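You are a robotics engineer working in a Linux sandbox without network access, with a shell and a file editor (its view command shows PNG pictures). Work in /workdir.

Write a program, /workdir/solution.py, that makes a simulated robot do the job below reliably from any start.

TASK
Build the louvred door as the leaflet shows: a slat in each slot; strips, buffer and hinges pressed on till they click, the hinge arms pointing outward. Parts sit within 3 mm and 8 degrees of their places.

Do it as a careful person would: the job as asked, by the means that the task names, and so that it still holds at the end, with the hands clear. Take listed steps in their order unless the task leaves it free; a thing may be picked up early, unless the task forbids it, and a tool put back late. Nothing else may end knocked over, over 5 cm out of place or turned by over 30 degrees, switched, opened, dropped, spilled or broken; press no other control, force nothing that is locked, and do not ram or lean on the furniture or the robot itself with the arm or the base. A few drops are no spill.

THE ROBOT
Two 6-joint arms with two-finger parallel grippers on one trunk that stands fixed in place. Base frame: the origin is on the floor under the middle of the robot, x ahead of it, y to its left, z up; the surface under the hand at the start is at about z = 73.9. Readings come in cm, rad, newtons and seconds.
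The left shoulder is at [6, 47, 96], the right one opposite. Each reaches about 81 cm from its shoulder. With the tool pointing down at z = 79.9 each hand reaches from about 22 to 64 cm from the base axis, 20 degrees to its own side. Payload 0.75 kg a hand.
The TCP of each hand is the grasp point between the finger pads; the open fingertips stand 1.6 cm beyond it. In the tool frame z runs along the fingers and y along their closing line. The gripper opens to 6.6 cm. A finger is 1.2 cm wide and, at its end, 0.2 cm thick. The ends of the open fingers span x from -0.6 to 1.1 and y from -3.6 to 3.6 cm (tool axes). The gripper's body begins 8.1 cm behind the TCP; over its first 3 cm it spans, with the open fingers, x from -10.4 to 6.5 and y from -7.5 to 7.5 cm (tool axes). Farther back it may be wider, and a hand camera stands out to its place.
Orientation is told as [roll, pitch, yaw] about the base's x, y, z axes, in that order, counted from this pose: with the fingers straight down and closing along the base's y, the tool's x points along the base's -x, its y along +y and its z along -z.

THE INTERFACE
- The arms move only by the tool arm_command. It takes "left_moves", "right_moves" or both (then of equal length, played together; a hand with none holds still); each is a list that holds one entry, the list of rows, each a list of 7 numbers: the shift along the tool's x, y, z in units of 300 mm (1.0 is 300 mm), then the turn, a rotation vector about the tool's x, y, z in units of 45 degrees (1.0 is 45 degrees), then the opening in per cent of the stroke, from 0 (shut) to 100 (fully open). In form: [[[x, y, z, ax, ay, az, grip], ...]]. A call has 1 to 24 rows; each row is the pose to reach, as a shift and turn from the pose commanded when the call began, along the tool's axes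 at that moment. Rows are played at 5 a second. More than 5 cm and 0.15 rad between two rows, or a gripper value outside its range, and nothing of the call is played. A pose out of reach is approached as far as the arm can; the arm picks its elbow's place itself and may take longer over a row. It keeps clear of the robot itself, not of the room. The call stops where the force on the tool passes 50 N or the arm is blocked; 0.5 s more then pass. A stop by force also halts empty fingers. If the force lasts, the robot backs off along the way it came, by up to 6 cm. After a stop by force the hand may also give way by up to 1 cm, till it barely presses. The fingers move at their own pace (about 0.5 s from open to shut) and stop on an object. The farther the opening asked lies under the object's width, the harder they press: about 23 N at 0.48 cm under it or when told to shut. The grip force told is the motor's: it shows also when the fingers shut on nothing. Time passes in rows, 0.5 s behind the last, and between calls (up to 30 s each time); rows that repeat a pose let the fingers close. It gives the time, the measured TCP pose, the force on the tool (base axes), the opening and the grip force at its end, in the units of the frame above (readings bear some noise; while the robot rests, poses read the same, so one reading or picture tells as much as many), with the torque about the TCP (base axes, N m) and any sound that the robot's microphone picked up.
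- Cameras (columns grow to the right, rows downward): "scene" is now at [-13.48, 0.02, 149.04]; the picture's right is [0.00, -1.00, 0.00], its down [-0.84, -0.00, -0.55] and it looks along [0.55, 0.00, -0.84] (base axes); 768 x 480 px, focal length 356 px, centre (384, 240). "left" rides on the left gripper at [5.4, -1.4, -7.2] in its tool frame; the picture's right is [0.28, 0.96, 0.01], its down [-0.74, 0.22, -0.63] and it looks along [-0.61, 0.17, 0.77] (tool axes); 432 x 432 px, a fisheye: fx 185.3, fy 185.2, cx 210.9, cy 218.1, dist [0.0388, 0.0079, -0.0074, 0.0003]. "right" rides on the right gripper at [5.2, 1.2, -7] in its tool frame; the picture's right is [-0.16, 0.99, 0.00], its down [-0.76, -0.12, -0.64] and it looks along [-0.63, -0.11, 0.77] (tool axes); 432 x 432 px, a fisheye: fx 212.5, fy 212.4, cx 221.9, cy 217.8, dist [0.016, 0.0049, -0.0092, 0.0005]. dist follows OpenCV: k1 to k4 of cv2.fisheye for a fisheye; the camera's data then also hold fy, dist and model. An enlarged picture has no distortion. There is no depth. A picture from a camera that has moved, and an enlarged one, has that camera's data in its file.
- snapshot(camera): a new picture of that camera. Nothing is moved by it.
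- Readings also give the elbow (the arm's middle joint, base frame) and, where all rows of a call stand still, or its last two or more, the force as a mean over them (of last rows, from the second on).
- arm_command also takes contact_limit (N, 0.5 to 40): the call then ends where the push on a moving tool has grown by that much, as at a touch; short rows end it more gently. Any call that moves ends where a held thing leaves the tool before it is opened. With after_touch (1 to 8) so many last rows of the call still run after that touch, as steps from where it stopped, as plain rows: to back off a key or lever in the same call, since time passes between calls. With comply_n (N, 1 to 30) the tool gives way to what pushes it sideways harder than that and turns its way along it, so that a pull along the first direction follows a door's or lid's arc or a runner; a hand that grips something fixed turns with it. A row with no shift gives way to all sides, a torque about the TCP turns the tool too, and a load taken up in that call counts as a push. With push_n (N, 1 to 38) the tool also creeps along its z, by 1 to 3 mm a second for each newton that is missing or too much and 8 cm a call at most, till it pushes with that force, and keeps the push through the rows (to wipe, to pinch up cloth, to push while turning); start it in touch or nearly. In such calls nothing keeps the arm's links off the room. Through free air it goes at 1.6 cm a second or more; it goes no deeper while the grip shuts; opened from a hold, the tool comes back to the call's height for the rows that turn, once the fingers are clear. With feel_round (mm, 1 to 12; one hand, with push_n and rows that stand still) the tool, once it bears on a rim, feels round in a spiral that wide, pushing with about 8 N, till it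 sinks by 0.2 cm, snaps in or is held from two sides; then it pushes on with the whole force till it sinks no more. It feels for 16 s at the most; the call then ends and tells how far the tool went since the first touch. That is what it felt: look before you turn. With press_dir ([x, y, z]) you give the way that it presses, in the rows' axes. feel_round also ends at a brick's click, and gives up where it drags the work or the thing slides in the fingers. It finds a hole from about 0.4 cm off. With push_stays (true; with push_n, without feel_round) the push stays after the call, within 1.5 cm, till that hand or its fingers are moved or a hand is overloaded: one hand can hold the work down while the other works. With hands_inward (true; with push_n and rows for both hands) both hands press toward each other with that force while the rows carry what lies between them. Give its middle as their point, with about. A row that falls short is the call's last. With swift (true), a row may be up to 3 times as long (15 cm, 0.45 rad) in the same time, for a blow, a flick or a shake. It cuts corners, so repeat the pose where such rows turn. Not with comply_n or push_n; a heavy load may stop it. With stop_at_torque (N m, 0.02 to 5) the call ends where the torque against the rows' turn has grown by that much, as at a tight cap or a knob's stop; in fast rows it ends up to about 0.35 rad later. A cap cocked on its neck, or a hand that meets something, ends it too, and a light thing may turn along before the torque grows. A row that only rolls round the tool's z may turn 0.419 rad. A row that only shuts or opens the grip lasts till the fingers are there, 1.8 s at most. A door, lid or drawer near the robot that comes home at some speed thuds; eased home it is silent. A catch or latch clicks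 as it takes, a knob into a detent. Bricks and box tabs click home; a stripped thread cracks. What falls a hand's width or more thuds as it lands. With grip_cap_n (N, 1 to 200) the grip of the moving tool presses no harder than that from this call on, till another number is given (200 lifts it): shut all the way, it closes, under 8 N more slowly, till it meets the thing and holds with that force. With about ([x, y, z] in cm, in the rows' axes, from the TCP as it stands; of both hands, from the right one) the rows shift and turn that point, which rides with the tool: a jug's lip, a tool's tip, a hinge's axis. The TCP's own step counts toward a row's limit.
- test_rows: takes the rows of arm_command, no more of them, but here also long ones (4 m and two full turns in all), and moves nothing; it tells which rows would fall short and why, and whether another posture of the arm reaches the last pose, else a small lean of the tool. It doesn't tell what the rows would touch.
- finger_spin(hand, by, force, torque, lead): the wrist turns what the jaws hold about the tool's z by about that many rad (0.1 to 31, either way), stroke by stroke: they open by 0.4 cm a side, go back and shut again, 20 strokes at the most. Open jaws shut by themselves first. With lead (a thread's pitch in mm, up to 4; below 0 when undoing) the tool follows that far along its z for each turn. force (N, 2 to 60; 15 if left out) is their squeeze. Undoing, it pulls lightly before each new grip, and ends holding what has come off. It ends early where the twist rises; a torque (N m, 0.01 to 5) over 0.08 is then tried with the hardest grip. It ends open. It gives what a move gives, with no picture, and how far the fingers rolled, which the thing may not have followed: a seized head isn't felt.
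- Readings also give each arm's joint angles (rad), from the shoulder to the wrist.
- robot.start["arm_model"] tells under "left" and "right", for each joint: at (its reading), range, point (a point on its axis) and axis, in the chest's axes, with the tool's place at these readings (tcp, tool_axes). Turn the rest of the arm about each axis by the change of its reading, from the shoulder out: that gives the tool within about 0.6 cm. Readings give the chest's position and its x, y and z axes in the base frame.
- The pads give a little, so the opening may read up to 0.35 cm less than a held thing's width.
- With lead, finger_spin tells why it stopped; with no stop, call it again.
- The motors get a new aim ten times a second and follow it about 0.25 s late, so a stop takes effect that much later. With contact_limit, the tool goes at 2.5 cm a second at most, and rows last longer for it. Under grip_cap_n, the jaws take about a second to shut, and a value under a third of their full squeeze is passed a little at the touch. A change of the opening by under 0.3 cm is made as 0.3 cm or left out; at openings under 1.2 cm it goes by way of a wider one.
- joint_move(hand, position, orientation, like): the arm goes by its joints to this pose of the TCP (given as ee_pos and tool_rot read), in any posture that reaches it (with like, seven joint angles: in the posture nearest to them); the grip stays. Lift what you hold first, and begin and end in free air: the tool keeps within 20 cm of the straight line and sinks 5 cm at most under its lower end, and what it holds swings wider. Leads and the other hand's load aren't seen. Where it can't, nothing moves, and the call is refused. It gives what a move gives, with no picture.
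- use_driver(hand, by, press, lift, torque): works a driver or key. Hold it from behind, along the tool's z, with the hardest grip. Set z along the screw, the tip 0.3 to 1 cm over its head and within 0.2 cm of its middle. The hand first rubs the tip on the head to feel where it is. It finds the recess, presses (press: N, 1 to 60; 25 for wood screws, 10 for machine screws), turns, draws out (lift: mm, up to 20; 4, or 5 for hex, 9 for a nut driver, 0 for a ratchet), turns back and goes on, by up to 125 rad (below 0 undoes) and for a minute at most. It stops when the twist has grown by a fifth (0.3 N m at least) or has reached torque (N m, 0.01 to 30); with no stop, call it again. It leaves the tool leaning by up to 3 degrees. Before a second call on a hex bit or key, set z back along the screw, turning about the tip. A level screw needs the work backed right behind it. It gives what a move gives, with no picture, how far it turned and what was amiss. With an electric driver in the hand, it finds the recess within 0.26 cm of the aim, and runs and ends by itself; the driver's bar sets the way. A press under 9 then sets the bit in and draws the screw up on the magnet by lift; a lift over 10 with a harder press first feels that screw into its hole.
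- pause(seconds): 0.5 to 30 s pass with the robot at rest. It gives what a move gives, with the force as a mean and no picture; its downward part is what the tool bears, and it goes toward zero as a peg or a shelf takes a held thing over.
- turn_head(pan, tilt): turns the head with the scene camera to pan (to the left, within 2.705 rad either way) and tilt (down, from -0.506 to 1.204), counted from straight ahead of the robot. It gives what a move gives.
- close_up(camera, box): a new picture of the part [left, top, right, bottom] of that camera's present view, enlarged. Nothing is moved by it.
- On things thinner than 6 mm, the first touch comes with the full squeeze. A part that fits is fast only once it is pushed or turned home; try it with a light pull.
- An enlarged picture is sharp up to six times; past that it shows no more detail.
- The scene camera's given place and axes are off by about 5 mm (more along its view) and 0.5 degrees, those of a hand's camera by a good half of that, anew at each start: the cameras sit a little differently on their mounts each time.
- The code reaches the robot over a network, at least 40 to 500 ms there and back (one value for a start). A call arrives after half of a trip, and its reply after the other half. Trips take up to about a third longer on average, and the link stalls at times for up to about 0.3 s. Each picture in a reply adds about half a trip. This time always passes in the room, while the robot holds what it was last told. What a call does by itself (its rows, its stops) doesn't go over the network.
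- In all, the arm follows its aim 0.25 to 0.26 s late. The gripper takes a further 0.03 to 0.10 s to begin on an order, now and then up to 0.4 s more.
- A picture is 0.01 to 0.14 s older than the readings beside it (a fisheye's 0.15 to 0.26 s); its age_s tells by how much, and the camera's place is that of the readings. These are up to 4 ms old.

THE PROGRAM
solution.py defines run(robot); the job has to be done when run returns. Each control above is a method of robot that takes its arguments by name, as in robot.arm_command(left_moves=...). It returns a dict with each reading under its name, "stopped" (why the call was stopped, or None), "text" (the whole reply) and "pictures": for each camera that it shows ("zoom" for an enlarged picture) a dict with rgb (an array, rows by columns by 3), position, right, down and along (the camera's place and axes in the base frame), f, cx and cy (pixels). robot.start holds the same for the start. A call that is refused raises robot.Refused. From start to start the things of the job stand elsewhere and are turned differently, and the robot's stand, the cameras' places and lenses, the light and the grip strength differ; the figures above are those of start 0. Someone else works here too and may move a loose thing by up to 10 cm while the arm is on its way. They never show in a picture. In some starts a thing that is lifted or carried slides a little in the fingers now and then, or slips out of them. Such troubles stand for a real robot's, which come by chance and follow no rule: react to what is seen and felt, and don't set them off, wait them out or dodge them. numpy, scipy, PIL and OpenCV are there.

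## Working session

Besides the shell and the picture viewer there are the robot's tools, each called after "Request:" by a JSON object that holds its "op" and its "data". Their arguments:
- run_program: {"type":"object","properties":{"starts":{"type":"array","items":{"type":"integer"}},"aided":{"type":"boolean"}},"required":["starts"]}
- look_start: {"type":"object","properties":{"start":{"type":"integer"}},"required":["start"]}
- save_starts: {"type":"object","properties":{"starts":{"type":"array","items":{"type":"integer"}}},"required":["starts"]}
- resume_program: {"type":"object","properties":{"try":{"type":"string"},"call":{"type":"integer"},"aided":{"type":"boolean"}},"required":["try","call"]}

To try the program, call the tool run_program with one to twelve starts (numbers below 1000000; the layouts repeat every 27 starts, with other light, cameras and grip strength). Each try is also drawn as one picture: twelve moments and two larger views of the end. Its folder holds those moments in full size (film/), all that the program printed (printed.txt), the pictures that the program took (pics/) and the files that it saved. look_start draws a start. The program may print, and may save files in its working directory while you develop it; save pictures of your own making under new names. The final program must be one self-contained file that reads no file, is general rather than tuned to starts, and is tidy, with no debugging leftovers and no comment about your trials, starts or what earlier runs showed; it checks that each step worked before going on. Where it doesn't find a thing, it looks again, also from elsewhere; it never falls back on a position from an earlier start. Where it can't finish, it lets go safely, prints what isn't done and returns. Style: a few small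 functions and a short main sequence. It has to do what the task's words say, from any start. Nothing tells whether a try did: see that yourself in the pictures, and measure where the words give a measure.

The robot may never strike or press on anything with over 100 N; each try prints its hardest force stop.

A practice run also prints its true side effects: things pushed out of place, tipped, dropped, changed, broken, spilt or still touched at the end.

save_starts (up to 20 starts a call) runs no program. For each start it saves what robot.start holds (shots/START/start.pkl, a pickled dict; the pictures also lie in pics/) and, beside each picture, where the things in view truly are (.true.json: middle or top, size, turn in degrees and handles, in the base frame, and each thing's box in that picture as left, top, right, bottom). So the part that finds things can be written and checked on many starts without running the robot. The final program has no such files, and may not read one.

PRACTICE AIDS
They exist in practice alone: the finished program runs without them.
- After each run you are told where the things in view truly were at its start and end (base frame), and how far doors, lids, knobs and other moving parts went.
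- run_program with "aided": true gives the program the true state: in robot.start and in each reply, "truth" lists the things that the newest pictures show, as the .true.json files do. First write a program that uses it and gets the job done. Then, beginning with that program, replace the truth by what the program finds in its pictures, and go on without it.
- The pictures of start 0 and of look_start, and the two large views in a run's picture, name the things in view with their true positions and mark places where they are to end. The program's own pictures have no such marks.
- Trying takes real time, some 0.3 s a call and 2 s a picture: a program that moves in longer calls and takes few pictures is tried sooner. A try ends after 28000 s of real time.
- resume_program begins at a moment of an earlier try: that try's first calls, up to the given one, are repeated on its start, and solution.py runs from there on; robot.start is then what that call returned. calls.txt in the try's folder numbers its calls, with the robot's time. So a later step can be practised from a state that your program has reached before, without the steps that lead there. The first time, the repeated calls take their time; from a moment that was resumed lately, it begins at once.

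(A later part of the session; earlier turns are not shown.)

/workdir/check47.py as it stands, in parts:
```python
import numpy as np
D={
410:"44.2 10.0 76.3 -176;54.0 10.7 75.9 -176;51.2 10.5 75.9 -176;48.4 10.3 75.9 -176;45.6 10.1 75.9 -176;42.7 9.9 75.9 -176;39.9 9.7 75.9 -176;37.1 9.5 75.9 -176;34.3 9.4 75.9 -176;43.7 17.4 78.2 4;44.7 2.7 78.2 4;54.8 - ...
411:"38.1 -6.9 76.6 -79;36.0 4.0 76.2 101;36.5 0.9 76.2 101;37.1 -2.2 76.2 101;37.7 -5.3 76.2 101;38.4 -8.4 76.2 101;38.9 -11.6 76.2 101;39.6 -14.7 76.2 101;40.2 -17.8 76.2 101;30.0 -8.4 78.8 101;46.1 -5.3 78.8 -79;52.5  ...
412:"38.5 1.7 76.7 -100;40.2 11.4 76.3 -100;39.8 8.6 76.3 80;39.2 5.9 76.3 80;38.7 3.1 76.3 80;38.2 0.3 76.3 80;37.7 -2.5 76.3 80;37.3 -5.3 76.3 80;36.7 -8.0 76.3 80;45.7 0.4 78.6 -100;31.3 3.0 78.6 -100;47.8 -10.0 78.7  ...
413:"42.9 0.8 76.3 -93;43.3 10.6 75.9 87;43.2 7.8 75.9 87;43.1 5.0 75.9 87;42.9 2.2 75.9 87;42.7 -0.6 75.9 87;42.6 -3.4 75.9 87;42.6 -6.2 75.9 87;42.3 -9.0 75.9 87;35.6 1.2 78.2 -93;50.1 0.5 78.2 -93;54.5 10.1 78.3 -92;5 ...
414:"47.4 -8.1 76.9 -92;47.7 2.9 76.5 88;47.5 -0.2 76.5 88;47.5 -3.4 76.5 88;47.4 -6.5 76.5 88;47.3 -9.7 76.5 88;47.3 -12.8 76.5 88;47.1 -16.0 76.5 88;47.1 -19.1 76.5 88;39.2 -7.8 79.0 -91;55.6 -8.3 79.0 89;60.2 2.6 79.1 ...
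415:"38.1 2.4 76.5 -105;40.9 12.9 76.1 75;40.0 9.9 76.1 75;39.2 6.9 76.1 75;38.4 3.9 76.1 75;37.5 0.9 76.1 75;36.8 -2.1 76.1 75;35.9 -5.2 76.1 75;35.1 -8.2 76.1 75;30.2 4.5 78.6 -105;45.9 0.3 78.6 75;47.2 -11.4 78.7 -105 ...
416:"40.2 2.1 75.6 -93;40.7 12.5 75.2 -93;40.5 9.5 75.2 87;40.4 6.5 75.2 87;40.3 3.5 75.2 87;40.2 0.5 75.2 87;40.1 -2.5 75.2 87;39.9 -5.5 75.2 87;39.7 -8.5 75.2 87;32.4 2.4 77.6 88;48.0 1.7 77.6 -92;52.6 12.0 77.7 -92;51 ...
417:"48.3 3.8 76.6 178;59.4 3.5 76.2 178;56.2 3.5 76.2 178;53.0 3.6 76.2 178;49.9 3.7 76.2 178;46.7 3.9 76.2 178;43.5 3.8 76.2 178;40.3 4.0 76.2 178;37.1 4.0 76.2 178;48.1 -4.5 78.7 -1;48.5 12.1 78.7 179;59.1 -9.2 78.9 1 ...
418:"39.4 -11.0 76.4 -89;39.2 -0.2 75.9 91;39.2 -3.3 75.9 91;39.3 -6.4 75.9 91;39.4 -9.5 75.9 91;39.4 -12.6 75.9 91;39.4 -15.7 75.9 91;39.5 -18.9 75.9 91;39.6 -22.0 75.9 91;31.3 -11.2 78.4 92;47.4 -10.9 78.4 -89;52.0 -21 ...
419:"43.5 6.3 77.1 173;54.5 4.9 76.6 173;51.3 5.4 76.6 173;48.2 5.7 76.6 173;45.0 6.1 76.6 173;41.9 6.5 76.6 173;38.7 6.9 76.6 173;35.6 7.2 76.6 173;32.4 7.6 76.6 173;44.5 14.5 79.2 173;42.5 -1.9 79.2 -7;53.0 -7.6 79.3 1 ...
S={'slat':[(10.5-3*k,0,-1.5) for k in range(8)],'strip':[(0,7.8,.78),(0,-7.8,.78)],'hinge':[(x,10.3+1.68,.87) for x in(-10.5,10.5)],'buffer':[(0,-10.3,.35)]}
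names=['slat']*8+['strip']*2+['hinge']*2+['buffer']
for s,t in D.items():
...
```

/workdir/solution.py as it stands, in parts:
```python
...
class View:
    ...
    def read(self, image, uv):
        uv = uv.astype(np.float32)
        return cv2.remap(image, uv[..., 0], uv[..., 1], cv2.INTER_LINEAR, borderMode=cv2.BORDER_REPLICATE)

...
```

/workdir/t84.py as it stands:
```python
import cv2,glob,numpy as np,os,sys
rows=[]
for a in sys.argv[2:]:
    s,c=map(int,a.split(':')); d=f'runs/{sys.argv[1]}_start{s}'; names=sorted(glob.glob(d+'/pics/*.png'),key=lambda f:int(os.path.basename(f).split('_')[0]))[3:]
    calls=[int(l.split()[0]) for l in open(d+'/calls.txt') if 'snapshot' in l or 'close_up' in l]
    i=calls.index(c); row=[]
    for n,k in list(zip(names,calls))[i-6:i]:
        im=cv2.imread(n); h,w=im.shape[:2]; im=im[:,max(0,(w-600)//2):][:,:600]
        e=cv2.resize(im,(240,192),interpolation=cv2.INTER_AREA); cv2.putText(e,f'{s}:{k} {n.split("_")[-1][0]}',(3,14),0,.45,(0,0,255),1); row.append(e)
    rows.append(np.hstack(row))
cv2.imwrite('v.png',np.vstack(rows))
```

Request:
{"op": "run_program", "data": {"starts": [410,411,412,413,414,415,416,417,418,419]}}

```text
start 410: the program ran to its end; ended at 1440 s after 913 calls; force stops 0; side effects: none; picture: runs/047_start410/film.png
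truly, at the start (base frame, cm): door frame middle [41.3, 8.8, 76.3], turned -175.0 degrees; louvre slat middle [45.5, 56.3, 76.5], turned 105.0 degrees; louvre slat middle [46.3, 53.5, 76.5], turned 105.0 degrees; louvre slat middle [47.0, 50.8, 76.5], turned 105.0 degrees; louvre slat middle [47.7, 48.1, 76.5], turned 105.0 degrees; louvre slat middle [48.5, 45.4, 76.5], turned 105.0 degrees; louvre slat middle [49.2, 42.6, 76.5], turned 105.0 degrees; louvre slat middle [49.9, 39.9, 76.5], turned 105.0 degrees; louvre slat middle [50.7, 37.2, 76.5], turned 105.0 degrees; cover strip middle [53.9, -9.9, 75.0], turned -174.0 degrees; cover strip middle [49.8, -14.9, 75.0], turned 4.0 degrees; door hinge middle [49.2, -23.0, 76.7], turned -86.0 degrees; door hinge middle [51.0, -31.9, 76.2], turned 137.0 degrees; door buffer middle [66.8, -22.8, 75.0], turned 30.0 degrees; hinge holder middle [44.9, -23.4, 75.0], turned -86.0 degrees; slat rack middle [48.1, 46.7, 75.2], turned -75.0 degrees
truly, at the end (base frame, cm): door frame middle [44.2, 10.0, 76.3], turned -176.0 degrees; louvre slat middle [54.0, 10.7, 75.9], turned -176.0 degrees; louvre slat middle [51.2, 10.5, 75.9], turned -176.0 degrees; louvre slat middle [48.4, 10.3, 75.9], turned -176.0 degrees; louvre slat middle [45.6, 10.1, 75.9], turned -176.0 degrees; louvre slat middle [42.7, 9.9, 75.9], turned -176.0 degrees; louvre slat middle [39.9, 9.7, 75.9], turned -176.0 degrees; louvre slat middle [37.1, 9.5, 75.9], turned -176.0 degrees; louvre slat middle [34.3, 9.4, 75.9], turned -176.0 degrees; cover strip middle [43.7, 17.4, 78.2], turned 4.0 degrees; cover strip middle [44.7, 2.7, 78.2], turned 4.0 degrees; door hinge middle [54.8, -0.5, 78.3], turned -175.0 degrees; door hinge middle [35.1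, -1.9, 78.3], turned -176.0 degrees; door buffer middle [43.5, 19.7, 77.8], turned -64.0 degrees; cupboard top middle [32.4, 76.2, 77.5], turned -171.0 degrees; board rest middle [34.4, 75.2, 74.9], turned -81.0 degrees
The door is built.

start 411: the program ran to its end; ended at 1734 s after 1060 calls; force stops 0; side effects: none; picture: runs/047_start411/film.png
truly, at the start (base frame, cm): door frame middle [38.4, -6.8, 76.6], turned -80.0 degrees; louvre slat middle [37.8, 40.9, 76.8], turned 101.0 degrees; louvre slat middle [38.4, 37.8, 76.8], turned 101.0 degrees; louvre slat middle [39.0, 34.7, 76.8], turned 101.0 degrees; louvre slat middle [39.6, 31.6, 76.8], turned 101.0 degrees; louvre slat middle [40.3, 28.5, 76.8], turned 101.0 degrees; louvre slat middle [40.9, 25.4, 76.8], turned 101.0 degrees; louvre slat middle [41.5, 22.3, 76.8], turned 101.0 degrees; louvre slat middle [42.1, 19.1, 76.8], turned 101.0 degrees; cover strip middle [50.4, -27.2, 75.2], turned 10.0 degrees; cover strip middle [50.6, -48.6, 75.2], turned 11.0 degrees; door hinge middle [65.4, -35.5, 75.7], turned 7.0 degrees; door hinge middle [66.8, -29.3, 76.5], turned 77.0 degrees; door buffer middle [53.3, -32.9, 75.1], turned -57.0 degrees; hinge holder middle [48.7, -41.7, 75.2], turned -78.0 degrees; slat rack middle [39.9, 30.0, 75.4], turned -79.0 degrees
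truly, at the end (base frame, cm): door frame middle [38.1, -6.9, 76.6], turned -79.0 degrees; louvre slat middle [36.0, 4.0, 76.2], turned 101.0 degrees; louvre slat middle [36.5, 0.9, 76.2], turned 101.0 degrees; louvre slat middle [37.1, -2.2, 76.2], turned 101.0 degrees; louvre slat middle [37.7, -5.3, 76.2], turned 101.0 degrees; louvre slat middle [38.4, -8.4, 76.2], turned 101.0 degrees; louvre slat middle [38.9, -11.6, 76.2], turned 101.0 degrees; louvre slat middle [39.6, -14.7, 76.2], turned 101.0 degrees; louvre slat middle [40.2, -17.8, 76.2], turned 101.0 degrees; cover strip middle [30.0, -8.4, 78.8], turned 101.0 degrees; cover strip middle [46.1, -5.3, 78.8], turned -79.0 degrees; door hinge middle [52.5, -15.4, 78.9], turned -79.0 degrees; door hinge middle [48.4, 6.4, 78.9], turned -81.0 degrees; door buffer middle [27.4, -8.9, 78.3], turned 110.0 degrees; corner post middle [19.5, 71.1, 81.5], turned -66.0 degrees; cupboard top middle [24.9, 59.4, 77.5], turned -165.0 degrees
The door is built.

start 412: the program ran to its end; ended at 1734 s after 1064 calls; force stops 0; side effects: none; picture: runs/047_start412/film.png
truly, at the start (base frame, cm): door frame middle [38.5, 1.7, 76.7], turned -101.0 degrees; louvre slat middle [53.5, 44.4, 76.9], turned -178.0 degrees; louvre slat middle [52.6, 41.5, 76.9], turned -177.0 degrees; louvre slat middle [53.8, 38.8, 76.9], turned -178.0 degrees; louvre slat middle [54.0, 35.9, 76.9], turned -178.0 degrees; louvre slat middle [54.1, 33.1, 76.9], turned -178.0 degrees; louvre slat middle [54.2, 30.3, 76.9], turned -178.0 degrees; louvre slat middle [54.4, 27.5, 76.9], turned -178.0 degrees; louvre slat middle [54.5, 24.7, 76.9], turned -178.0 degrees; cover strip middle [53.5, -16.5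, 75.4], turned -88.0 degrees; cover strip middle [36.9, -20.3, 75.4], turned 13.0 degrees; door hinge middle [30.1, -46.8, 76.5], turned 150.0 degrees; door hinge middle [39.7, -44.7, 76.5], turned -59.0 degrees; door buffer middle [22.8, -30.3, 75.4], turned 90.0 degrees; hinge holder middle [37.1, -31.7, 75.4], turned -62.0 degrees
truly, at the end (base frame, cm): door frame middle [38.5, 1.7, 76.7], turned -100.0 degrees; louvre slat middle [40.2, 11.4, 76.3], turned -100.0 degrees; louvre slat middle [39.8, 8.6, 76.3], turned 80.0 degrees; louvre slat middle [39.2, 5.9, 76.3], turned 80.0 degrees; louvre slat middle [38.7, 3.1, 76.3], turned 80.0 degrees; louvre slat middle [38.2, 0.3, 76.3], turned 80.0 degrees; louvre slat middle [37.7, -2.5, 76.3], turned 80.0 degrees; louvre slat middle [37.3, -5.3, 76.3], turned 80.0 degrees; louvre slat middle [36.7, -8.0, 76.3], turned 80.0 degrees; cover strip middle [45.7, 0.4, 78.6], turned -100.0 degrees; cover strip middle [31.3, 3.0, 78.6], turned -100.0 degrees; door hinge middle [47.8, -10.0, 78.7], turned -99.0 degrees; door hinge middle [51.3, 9.5, 78.7], turned -100.0 degrees; door buffer middle [29.0, 3.4, 78.2], turned 128.0 degrees; plinth clip middle [34.8, -73.3, 76.8], turned -98.0 degrees; leg plate middle [41.6, -74.2, 76.6], turned -98.0 degrees
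The door is built.

start 413: the program ran to its end; ended at 1847 s after 1190 calls; force stops 0; side effects: none; picture: runs/047_start413/film.png
truly, at the start (base frame, cm): door frame middle [41.6, -1.0, 76.3], turned -91.0 degrees; louvre slat middle [54.0, 43.2, 76.5], turned -164.0 degrees; louvre slat middle [54.8, 40.4, 76.5], turned -164.0 degrees; louvre slat middle [55.5, 37.7, 76.5], turned -164.0 degrees; louvre slat middle [56.2, 35.0, 76.5], turned -164.0 degrees; louvre slat middle [57.0, 32.3, 76.5], turned -164.0 degrees; louvre slat middle [56.3, 29.2, 76.5], turned -165.0 degrees; louvre slat middle [58.5, 26.9, 76.5], turned -164.0 degrees; louvre slat middle [59.2, 24.2, 76.5], turned -164.0 degrees; cover strip middle [60.2, -19.3, 75.0], turned -87.0 degrees; cover strip middle [42.0, -28.6, 75.0], turned 178.0 degrees; door hinge middle [47.2, -42.8, 76.1], turned 48.0 degrees; door hinge middle [42.9, -43.1, 75.6], turned -84.0 degrees; door buffer middle [52.2, -24.6, 75.0], turned -154.0 degrees; hinge holder middle [44.3, -37.9, 75.0], turned -90.0 degrees
truly, at the end (base frame, cm): door frame middle [42.9, 0.8, 76.3], turned -93.0 degrees; louvre slat middle [43.3, 10.6, 75.9], turned 87.0 degrees; louvre slat middle [43.2, 7.8, 75.9], turned 87.0 degrees; louvre slat middle [43.1, 5.0, 75.9], turned 87.0 degrees; louvre slat middle [42.9, 2.2, 75.9], turned 87.0 degrees; louvre slat middle [42.7, -0.6, 75.9], turned 87.0 degrees; louvre slat middle [42.6, -3.4, 75.9], turned 87.0 degrees; louvre slat middle [42.6, -6.2, 75.9], turned 87.0 degrees; louvre slat middle [42.3, -9.0, 75.9], turned 87.0 degrees; cover strip middle [35.6, 1.2, 78.2], turned -93.0 degrees; cover strip middle [50.1, 0.5, 78.2], turned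 -93.0 degrees; door hinge middle [54.5, 10.1, 78.3], turned -92.0 degrees; door hinge middle [53.6, -9.5, 78.3], turned -93.0 degrees; door buffer middle [33.2, 1.3, 77.7], turned 16.0 degrees; plinth clip middle [39.7, -73.7, 76.3], turned -97.0 degrees; hinge holder middle [44.3, -37.9, 75.0], turned -90.0 degrees
The door is built.

start 414: the program ran to its end; ended at 2121 s after 1125 calls; force stops 0; side effects: none; picture: runs/047_start414/film.png
truly, at the start (base frame, cm): door frame middle [47.0, -8.0, 76.9], turned -92.0 degrees; louvre slat middle [52.6, 39.2, 77.1], turned 114.0 degrees; louvre slat middle [51.7, 36.2, 77.1], turned 114.0 degrees; louvre slat middle [50.7, 33.2, 77.1], turned 114.0 degrees; louvre slat middle [49.8, 30.2, 77.1], turned 114.0 degrees; louvre slat middle [48.9, 27.2, 77.1], turned 114.0 degrees; louvre slat middle [48.0, 24.2, 77.1], turned 114.0 degrees; louvre slat middle [47.1, 21.2, 77.1], turned 114.0 degrees; louvre slat middle [46.1, 18.2, 77.1], turned 114.0 degrees; cover strip middle [48.4, -31.1, 75.4], turned 6.0 degrees; cover strip middle [55.1, -35.9, 75.4], turned 2.0 degrees; door hinge middle [60.3, -51.2, 76.0], turned -89.0 degrees; door hinge middle [39.6, -52.2, 76.7], turned 19.0 degrees; door buffer middle [48.8, -53.2, 75.4], turned -118.0 degrees; slat rack middle [49.4, 28.7, 75.6], turned -107.0 degrees; hinge holder middle [49.0, -44.2, 75.5], turned -92.0 degrees
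truly, at the end (base frame, cm): door frame middle [47.4, -8.1, 76.9], turned -92.0 degrees; louvre slat middle [47.7, 2.9, 76.5], turned 88.0 degrees; louvre slat middle [47.5, -0.2, 76.5], turned 88.0 degrees; louvre slat middle [47.5, -3.4, 76.5], turned 88.0 degrees; louvre slat middle [47.4, -6.5, 76.5], turned 88.0 degrees; louvre slat middle [47.3, -9.7, 76.5], turned 88.0 degrees; louvre slat middle [47.3, -12.8, 76.5], turned 88.0 degrees; louvre slat middle [47.1, -16.0, 76.5], turned 88.0 degrees; louvre slat middle [47.1, -19.1, 76.5], turned 88.0 degrees; cover strip middle [39.2, -7.8, 79.0], turned -91.0 degrees; cover strip middle [55.6, -8.3, 79.0], turned 89.0 degrees; door hinge middle [60.2, 2.6, 79.1], turned -91.0 degrees; door hinge middle [59.6, -19.4, 79.1], turned -93.0 degrees; door buffer middle [36.6, -7.8, 78.5], turned -40.0 degrees; corner post middle [40.0, 75.3, 82.1], turned -88.0 degrees; corner post middle [45.9, 75.5, 82.1], turned -88.0 degrees
The door is built.

start 415: the program ran to its end; ended at 2180 s after 1214 calls; force stops 0; side effects: none; picture: runs/047_start415/film.png
truly, at the start (base frame, cm): door frame middle [42.2, 2.1, 76.5], turned -88.0 degrees; louvre slat middle [36.7, 46.5, 76.7], turned 167.0 degrees; louvre slat middle [37.2, 43.1, 76.7], turned 168.0 degrees; louvre slat middle [36.6, 40.1, 76.7], turned 168.0 degrees; louvre slat middle [35.9, 37.0, 76.7], turned 168.0 degrees; louvre slat middle [35.2, 34.0, 76.7], turned 168.0 degrees; louvre slat middle [34.5, 30.9, 76.7], turned 168.0 degrees; louvre slat middle [33.8, 27.9, 76.7], turned 168.0 degrees; louvre slat middle [33.1, 24.8, 76.7], turned 168.0 degrees; cover strip middle [49.7, -22.8, 75.0], turned -177.0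 degrees; cover strip middle [47.9, -28.3, 75.0], turned 10.0 degrees; door hinge middle [66.8, -39.1, 76.3], turned -117.0 degrees; door hinge middle [28.0, -23.5, 76.3], turned 104.0 degrees; door buffer middle [58.8, -3.7, 75.0], turned -95.0 degrees; slat rack middle [35.5, 35.5, 75.2], turned -103.0 degrees; hinge holder middle [44.0, -39.4, 77.8], turned 102.0 degrees
truly, at the end (base frame, cm): door frame middle [38.1, 2.4, 76.5], turned -105.0 degrees; louvre slat middle [40.9, 12.9, 76.1], turned 75.0 degrees; louvre slat middle [40.0, 9.9, 76.1], turned 75.0 degrees; louvre slat middle [39.2, 6.9, 76.1], turned 75.0 degrees; louvre slat middle [38.4, 3.9, 76.1], turned 75.0 degrees; louvre slat middle [37.5, 0.9, 76.1], turned 75.0 degrees; louvre slat middle [36.8, -2.1, 76.1], turned 75.0 degrees; louvre slat middle [35.9, -5.2, 76.1], turned 75.0 degrees; louvre slat middle [35.1, -8.2, 76.1], turned 75.0 degrees; cover strip middle [30.2, 4.5, 78.6], turned -105.0 degrees; cover strip middle [45.9, 0.3, 78.6], turned 75.0 degrees; door hinge middle [47.2, -11.4, 78.7], turned -105.0 degrees; door hinge middle [53.0, 9.7, 78.7], turned -105.0 degrees; door buffer middle [27.7, 5.2, 78.1], turned -80.0 degrees; cupboard top middle [34.9, 65.9, 77.4], turned -175.0 degrees; board rest middle [34.8, 61.6, 74.8], turned -83.0 degrees
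The door is built.

start 416: the program ran to its end; ended at 1572 s after 1069 calls; force stops 0; side effects: none; picture: runs/047_start416/film.png
truly, at the start (base frame, cm): door frame middle [40.0, 1.6, 75.6], turned -93.0 degrees; louvre slat middle [43.0, 47.3, 75.8], turned 67.0 degrees; louvre slat middle [41.9, 44.5, 75.8], turned 67.0 degrees; louvre slat middle [40.7, 41.8, 75.8], turned 67.0 degrees; louvre slat middle [39.5, 39.0, 75.8], turned 67.0 degrees; louvre slat middle [38.4, 36.3, 75.8], turned 67.0 degrees; louvre slat middle [37.2, 33.5, 75.8], turned 67.0 degrees; louvre slat middle [36.0, 30.7, 75.8], turned 67.0 degrees; louvre slat middle [34.9, 28.0, 75.8], turned 67.0 degrees; cover strip middle [44.7, -19.4, 74.2], turned 2.0 degrees; cover strip middle [51.6, -24.4, 74.2], turned -176.0 degrees; door hinge middle [37.4, -38.5, 75.4], turned -64.0 degrees; door hinge middle [63.3, -35.1, 75.4], turned -147.0 degrees; door buffer middle [24.5, -21.9, 74.2], turned -125.0 degrees; hinge holder middle [39.7, -32.8, 74.2], turned -90.0 degrees; slat rack middle [39.0, 37.6, 74.4], turned -113.0 degrees
truly, at the end (base frame, cm): door frame middle [40.2, 2.1, 75.6], turned -93.0 degrees; louvre slat middle [40.7, 12.5, 75.2], turned -93.0 degrees; louvre slat middle [40.5, 9.5, 75.2], turned 87.0 degrees; louvre slat middle [40.4, 6.5, 75.2], turned 87.0 degrees; louvre slat middle [40.3, 3.5, 75.2], turned 87.0 degrees; louvre slat middle [40.2, 0.5, 75.2], turned 87.0 degrees; louvre slat middle [40.1, -2.5, 75.2], turned 87.0 degrees; louvre slat middle [39.9, -5.5, 75.2], turned 87.0 degrees; louvre slat middle [39.7, -8.5, 75.2], turned 87.0 degrees; cover strip middle [32.4, 2.4, 77.6], turned 88.0 degrees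; cover strip middle [48.0, 1.7, 77.6], turned -92.0 degrees; door hinge middle [52.6, 12.0, 77.7], turned -92.0 degrees; door hinge middle [51.7, -8.9, 77.7], turned -93.0 degrees; door buffer middle [29.9, 2.5, 77.1], turned 94.0 degrees; slat rack middle [38.9, 37.6, 74.4], turned -113.0 degrees; cupboard top middle [41.1, 70.6, 76.6], turned 173.0 degrees
The door is built.

start 417: the program ran to its end; ended at 1346 s after 912 calls; force stops 0; side effects: none; picture: runs/047_start417/film.png
truly, at the start (base frame, cm): door frame middle [48.0, 3.8, 76.6], turned 178.0 degrees; louvre slat middle [48.6, 50.4, 76.8], turned 97.0 degrees; louvre slat middle [48.6, 47.2, 76.8], turned 97.0 degrees; louvre slat middle [48.5, 44.0, 76.8], turned 97.0 degrees; louvre slat middle [48.5, 40.8, 76.8], turned 97.0 degrees; louvre slat middle [48.5, 37.6, 76.8], turned 97.0 degrees; louvre slat middle [48.4, 34.5, 76.8], turned 97.0 degrees; louvre slat middle [48.4, 31.3, 76.8], turned 97.0 degrees; louvre slat middle [48.3, 28.1, 76.8], turned 97.0 degrees; cover strip middle [70.3, -20.3, 75.1], turned 89.0 degrees; cover strip middle [51.0, -23.4, 75.1], turned 3.0 degrees; door hinge middle [35.6, -29.6, 75.7], turned 5.0 degrees; door hinge middle [44.8, -42.6, 76.5], turned -1.0 degrees; door buffer middle [54.3, -16.1, 75.1], turned -109.0 degrees; slat rack middle [48.5, 39.2, 75.3], turned -91.0 degrees; hinge holder middle [52.0, -33.7, 75.2], turned -83.0 degrees
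truly, at the end (base frame, cm): door frame middle [48.3, 3.8, 76.6], turned 178.0 degrees; louvre slat middle [59.4, 3.5, 76.2], turned 178.0 degrees; louvre slat middle [56.2, 3.5, 76.2], turned 178.0 degrees; louvre slat middle [53.0, 3.6, 76.2], turned 178.0 degrees; louvre slat middle [49.9, 3.7, 76.2], turned 178.0 degrees; louvre slat middle [46.7, 3.9, 76.2], turned 178.0 degrees; louvre slat middle [43.5, 3.8, 76.2], turned 178.0 degrees; louvre slat middle [40.3, 4.0, 76.2], turned 178.0 degrees; louvre slat middle [37.1, 4.0, 76.2], turned 178.0 degrees; cover strip middle [48.1, -4.5, 78.7], turned -1.0 degrees; cover strip middle [48.5, 12.1, 78.7], turned 179.0 degrees; door hinge middle [59.1, -9.2, 78.9], turned 179.0 degrees; door hinge middle [36.8, -8.6, 78.9], turned 178.0 degrees; door buffer middle [48.6, 14.7, 78.3], turned -70.0 degrees; cupboard top middle [39.2, 67.5, 77.5], turned -177.0 degrees; board rest middle [40.1, 64.2, 75.0], turned -84.0 degrees
The door is built.

start 418: the program ran to its end; ended at 1803 s after 1037 calls; force stops 0; side effects: none; picture: runs/047_start418/film.png
truly, at the start (base frame, cm): door frame middle [39.4, -11.1, 76.4], turned -89.0 degrees; louvre slat middle [31.3, 36.5, 76.6], turned 101.0 degrees; louvre slat middle [31.8, 33.5, 76.6], turned 101.0 degrees; louvre slat middle [32.4, 30.4, 76.6], turned 101.0 degrees; louvre slat middle [33.0, 27.4, 76.6], turned 101.0 degrees; louvre slat middle [33.6, 24.3, 76.6], turned 101.0 degrees; louvre slat middle [34.2, 21.3, 76.6], turned 101.0 degrees; louvre slat middle [34.8, 18.2, 76.6], turned 101.0 degrees; louvre slat middle [35.4, 15.2, 76.6], turned 101.0 degrees; cover strip middle [40.8, -34.2, 74.9], turned 11.0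 degrees; cover strip middle [42.1, -40.1, 74.9], turned 8.0 degrees; door hinge middle [49.0, -55.9, 76.2], turned 4.0 degrees; door hinge middle [67.9, -34.6, 76.2], turned -106.0 degrees; door buffer middle [70.5, -27.2, 74.9], turned -73.0 degrees; slat rack middle [33.3, 25.8, 75.1], turned -79.0 degrees; hinge holder middle [41.7, -47.6, 75.0], turned -86.0 degrees
truly, at the end (base frame, cm): door frame middle [39.4, -11.0, 76.4], turned -89.0 degrees; louvre slat middle [39.2, -0.2, 75.9], turned 91.0 degrees; louvre slat middle [39.2, -3.3, 75.9], turned 91.0 degrees; louvre slat middle [39.3, -6.4, 75.9], turned 91.0 degrees; louvre slat middle [39.4, -9.5, 75.9], turned 91.0 degrees; louvre slat middle [39.4, -12.6, 75.9], turned 91.0 degrees; louvre slat middle [39.4, -15.7, 75.9], turned 91.0 degrees; louvre slat middle [39.5, -18.9, 75.9], turned 91.0 degrees; louvre slat middle [39.6, -22.0, 75.9], turned 91.0 degrees; cover strip middle [31.3, -11.2, 78.4], turned 92.0 degrees; cover strip middle [47.4, -10.9, 78.4], turned -89.0 degrees; door hinge middle [52.0, -21.7, 78.6], turned -89.0 degrees; door hinge middle [51.5, 0.1, 78.6], turned -90.0 degrees; door buffer middle [28.7, -11.3, 78.0], turned -84.0 degrees; corner post middle [26.6, 69.0, 81.8], turned -79.0 degrees; corner post middle [32.6, 70.1, 81.8], turned -79.0 degrees
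The door is built.

start 419: the program ran to its end; ended at 1343 s after 897 calls; force stops 0; side effects: none; picture: runs/047_start419/film.png
truly, at the start (base frame, cm): door frame middle [40.7, 7.0, 77.1], turned 174.0 degrees; louvre slat middle [49.5, 44.6, 77.3], turned 85.0 degrees; louvre slat middle [49.2, 41.4, 77.3], turned 85.0 degrees; louvre slat middle [48.9, 38.2, 77.3], turned 85.0 degrees; louvre slat middle [48.6, 35.1, 77.3], turned 85.0 degrees; louvre slat middle [48.3, 31.9, 77.3], turned 85.0 degrees; louvre slat middle [48.0, 28.8, 77.3], turned 85.0 degrees; louvre slat middle [47.7, 25.6, 77.3], turned 85.0 degrees; louvre slat middle [47.5, 22.4, 77.3], turned 85.0 degrees; cover strip middle [62.1, -9.9, 75.6], turned 85.0 degrees; cover strip middle [41.1, -18.7, 75.6], turned -18.0 degrees; door hinge middle [60.1, -32.8, 76.9], turned -94.0 degrees; door hinge middle [63.6, -42.0, 76.9], turned -54.0 degrees; door buffer middle [28.4, -24.2, 75.6], turned -56.0 degrees; slat rack middle [48.5, 33.5, 75.8], turned -95.0 degrees; hinge holder middle [40.7, -33.9, 75.6], turned 84.0 degrees
truly, at the end (base frame, cm): door frame middle [43.5, 6.3, 77.1], turned 173.0 degrees; louvre slat middle [54.5, 4.9, 76.6], turned 173.0 degrees; louvre slat middle [51.3, 5.4, 76.6], turned 173.0 degrees; louvre slat middle [48.2, 5.7, 76.6], turned 173.0 degrees; louvre slat middle [45.0, 6.1, 76.6], turned 173.0 degrees; louvre slat middle [41.9, 6.5, 76.6], turned 173.0 degrees; louvre slat middle [38.7, 6.9, 76.6], turned 173.0 degrees; louvre slat middle [35.6, 7.2, 76.6], turned 173.0 degrees; louvre slat middle [32.4, 7.6, 76.6], turned 173.0 degrees; cover strip middle [44.5, 14.5, 79.2], turned 173.0 degrees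; cover strip middle [42.5, -1.9, 79.2], turned -7.0 degrees; door hinge middle [53.0, -7.6, 79.3], turned 173.0 degrees; door hinge middle [31.0, -4.9, 79.3], turned 174.0 degrees; door buffer middle [44.8, 17.1, 78.7], turned 9.0 degrees; plinth clip middle [40.8, -70.8, 76.9], turned -96.0 degrees; hinge holder middle [40.7, -33.9, 75.6], turned 84.0 degrees
The door is built.
```

```bash
cd /workdir && cmp solution.py bak/final_046.py && echo same && python - <<'E'
s=open('check44.py').read()
D='''D={
410:"44.2 10.0 76.3 -176;54.0 10.7 75.9 -176;51.2 10.5 75.9 -176;48.4 10.3 75.9 -176;45.6 10.1 75.9 -176;42.7 9.9 75.9 -176;39.9 9.7 75.9 -176;37.1 9.5 75.9 -176;34.3 9.4 75.9 -176;43.7 17.4 78.2 4;44.7 2.7 78.2 4;54.8 -0.5 78.3 -175;35.1 -1.9 78.3 -176;43.5 19.7 77.8 0",
411:"38.1 -6.9 76.6 -79;36.0 4.0 76.2 101;36.5 0.9 76.2 101;37.1 -2.2 76.2 101;37.7 -5.3 76.2 101;38.4 -8.4 76.2 101;38.9 -11.6 76.2 101;39.6 -14.7 76.2 101;40.2 -17.8 76.2 101;30.0 -8.4 78.8 101;46.1 -5.3 78.8 -79;52.5 -15.4 78.9 -79;48.4 6.4 78.9 -81;27.4 -8.9 78.3 0",
412:"38.5 1.7 76.7 -100;40.2 11.4 76.3 -100;39.8 8.6 76.3 80;39.2 5.9 76.3 80;38.7 3.1 76.3 80;38.2 0.3 76.3 80;37.7 -2.5 76.3 80;37.3 -5.3 76.3 80;36.7 -8.0 76.3 80;45.7 0.4 78.6 -100;31.3 3.0 78.6 -100;47.8 -10.0 78.7 -99;51.3 9.5 78.7 -100;29.0 3.4 78.2 0",
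413:"42.9 0.8 76.3 -93;43.3 10.6 75.9 87;43.2 7.8 75.9 87;43.1 5.0 75.9 87;42.9 2.2 75.9 87;42.7 -0.6 75.9 87;42.6 -3.4 75.9 87;42.6 -6.2 75.9 87;42.3 -9.0 75.9 87;35.6 1.2 78.2 -93;50.1 0.5 78.2 -93;54.5 10.1 78.3 -92;53.6 -9.5 78.3 -93;33.2 1.3 77.7 0",
414:"47.4 -8.1 76.9 -92;47.7 2.9 76.5 88;47.5 -0.2 76.5 88;47.5 -3.4 76.5 88;47.4 -6.5 76.5 88;47.3 -9.7 76.5 88;47.3 -12.8 76.5 88;47.1 -16.0 76.5 88;47.1 -19.1 76.5 88;39.2 -7.8 79.0 -91;55.6 -8.3 79.0 89;60.2 2.6 79.1 -91;59.6 -19.4 79.1 -93;36.6 -7.8 78.5 0",
415:"38.1 2.4 76.5 -105;40.9 12.9 76.1 75;40.0 9.9 76.1 75;39.2 6.9 76.1 75;38.4 3.9 76.1 75;37.5 0.9 76.1 75;36.8 -2.1 76.1 75;35.9 -5.2 76.1 75;35.1 -8.2 76.1 75;30.2 4.5 78.6 -105;45.9 0.3 78.6 75;47.2 -11.4 78.7 -105;53.0 9.7 78.7 -105;27.7 5.2 78.1 0",
416:"40.2 2.1 75.6 -93;40.7 12.5 75.2 -93;40.5 9.5 75.2 87;40.4 6.5 75.2 87;40.3 3.5 75.2 87;40.2 0.5 75.2 87;40.1 -2.5 75.2 87;39.9 -5.5 75.2 87;39.7 -8.5 75.2 87;32.4 2.4 77.6 88;48.0 1.7 77.6 -92;52.6 12.0 77.7 -92;51.7 -8.9 77.7 -93;29.9 2.5 77.1 0",
417:"48.3 3.8 76.6 178;59.4 3.5 76.2 178;56.2 3.5 76.2 178;53.0 3.6 76.2 178;49.9 3.7 76.2 178;46.7 3.9 76.2 178;43.5 3.8 76.2 178;40.3 4.0 76.2 178;37.1 4.0 76.2 178;48.1 -4.5 78.7 -1;48.5 12.1 78.7 179;59.1 -9.2 78.9 179;36.8 -8.6 78.9 178;48.6 14.7 78.3 0",
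418:"39.4 -11.0 76.4 -89;39.2 -0.2 75.9 91;39.2 -3.3 75.9 91;39.3 -6.4 75.9 91;39.4 -9.5 75.9 91;39.4 -12.6 75.9 91;39.4 -15.7 75.9 91;39.5 -18.9 75.9 91;39.6 -22.0 75.9 91;31.3 -11.2 78.4 92;47.4 -10.9 78.4 -89;52.0 -21.7 78.6 -89;51.5 0.1 78.6 -90;28.7 -11.3 78.0 0",
419:"43.5 6.3 77.1 173;54.5 4.9 76.6 173;51.3 5.4 76.6 173;48.2 5.7 76.6 173;45.0 6.1 76.6 173;41.9 6.5 76.6 173;38.7 6.9 76.6 173;35.6 7.2 76.6 173;32.4 7.6 76.6 173;44.5 14.5 79.2 173;42.5 -1.9 79.2 -7;53.0 -7.6 79.3 173;31.0 -4.9 79.3 174;44.8 17.1 78.7 0"}
'''
open('check47.py','w').write('import numpy as np\n'+D+s[s.index("S={'slat'"):])
E
python check47.py; python t83.py 047 $(seq 410 419); python - <<'E'
import cv2,numpy as np
v=cv2.imread('/workdir/v.png'); a=cv2.imread('/workdir/a.png')
a=cv2.resize(a,(v.shape[1],a.shape[0]*v.shape[1]//a.shape[1])); cv2.imwrite('/workdir/v47.png',np.vstack([v,a]))
E
```

```text
same
410 seats 13 {'slat': 1.6, 'strip': 0.9, 'hinge': 0.8, 'buffer': 0.6} mm; yaw 1.0
411 seats 13 {'slat': 1.4, 'strip': 1.5, 'hinge': 1.9, 'buffer': 1.0} mm; yaw 2.0
412 seats 13 {'slat': 1.5, 'strip': 0.5, 'hinge': 0.9, 'buffer': 0.5} mm; yaw 1.0
413 seats 13 {'slat': 1.7, 'strip': 1.2, 'hinge': 1.4, 'buffer': 1.0} mm; yaw 1.0
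414 seats 13 {'slat': 2.0, 'strip': 0.9, 'hinge': 2.0, 'buffer': 0.8} mm; yaw 1.0
415 seats 13 {'slat': 2.1, 'strip': 0.6, 'hinge': 1.3, 'buffer': 0.4} mm; yaw 0
416 seats 13 {'slat': 2.0, 'strip': 1.1, 'hinge': 1.5, 'buffer': 1.5} mm; yaw 1.0
417 seats 13 {'slat': 2.1, 'strip': 0.9, 'hinge': 1.8, 'buffer': 1.0} mm; yaw 1.0
418 seats 13 {'slat': 2.2, 'strip': 1.2, 'hinge': 1.6, 'buffer': 1.1} mm; yaw 1.0
419 seats 13 {'slat': 2.2, 'strip': 0.1, 'hinge': 1.1, 'buffer': 0.7} mm; yaw 1.0
410 288 285 ['4', '54', '76', '783']
411 323 320 ['4', '53']
412 327 324 ['4', '52', '665']
413 378 375 ['4', '51', '1026']
414 341 338 ['4', '54']
415 376 373 ['4', '51', '1001', '1123', '1146']
416 326 323 ['4', '53']
417 291 288 ['4', '53', '764']
418 320 317 ['4', '52', '816']
419 290 287 ['4', '53', '74', '812']
```

View /workdir/v47.png

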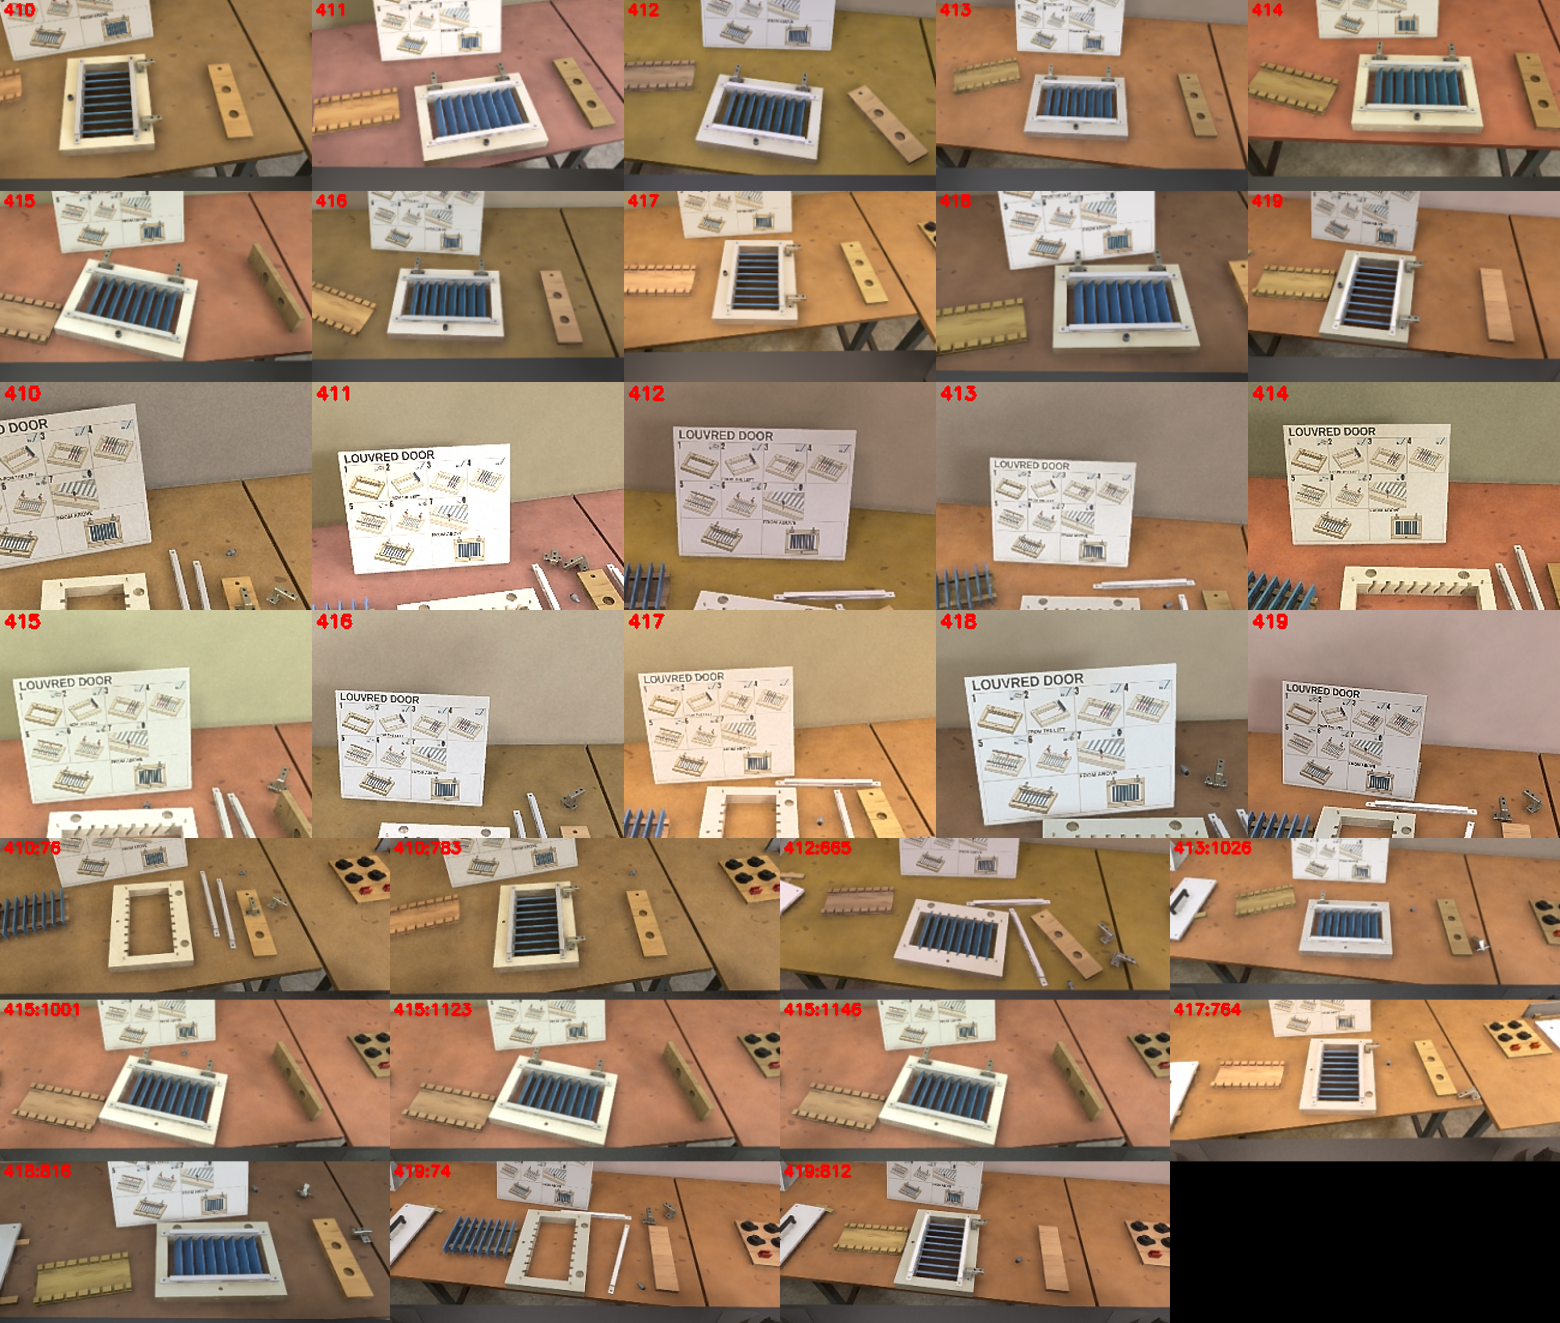

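```bash
cd /workdir; L="410:783 412:665 413:1026 415:1123 415:1146 417:764 418:816 419:812"; python t84.py 047 $L; cp v.png v47b.png; for a in $L; do s=${a%:*}; c=${a#*:}; echo -n "$a  "; awk -v c=$c '$1>=c-14 && $1<=c {printf "%s:%.1f ", substr($4,1,1),$2-t} {t=$2}' runs/047_start$s/calls.txt; echo; done; du -sh runs; sync
```

```text
410:783  a:1.4 a:1.9 a:4.9 a:3.0 a:4.7 c:0.1 a:4.5 p:1.1 s:0.1 a:4.8 a:2.8 p:1.2 s:0.1 a:25.6 s:0.1 
412:665  s:0.2 c:0.3 a:3.1 a:1.5 a:2.0 p:1.2 s:0.2 p:1.4 s:0.2 c:0.3 a:2.7 a:4.7 a:4.7 a:1.2 s:0.2 
413:1026  a:1.3 p:1.1 s:0.2 p:1.3 s:0.1 c:0.2 a:2.9 a:2.1 a:2.1 a:2.4 a:4.7 a:2.1 a:4.8 a:2.4 s:0.2 
415:1123  a:1.3 a:1.4 p:1.4 s:0.4 p:1.6 s:0.3 c:0.5 a:2.9 a:4.9 a:2.1 a:2.1 a:5.1 a:2.8 a:1.5 s:0.3 
415:1146  a:2.3 a:5.0 a:1.8 p:1.4 s:0.3 p:1.6 s:0.3 c:0.6 a:2.9 a:5.0 a:2.3 a:4.9 a:2.3 a:1.4 s:0.4 
417:764  a:1.9 a:1.2 a:2.0 a:4.7 a:1.8 a:4.4 c:0.1 a:3.3 p:1.0 s:0.1 a:2.2 p:1.1 s:0.1 a:32.8 s:0.0 
418:816  a:2.0 p:1.4 s:0.3 a:2.8 p:1.3 s:0.3 a:11.4 a:5.0 a:2.2 p:1.3 s:0.3 c:0.5 a:2.7 a:4.5 s:0.4 
419:812  a:3.2 p:1.2 s:0.1 a:2.5 p:1.1 s:0.1 a:5.2 a:4.8 a:1.8 p:1.2 s:0.1 c:0.2 a:2.2 a:4.5 s:0.1 
7.6G	runs
```

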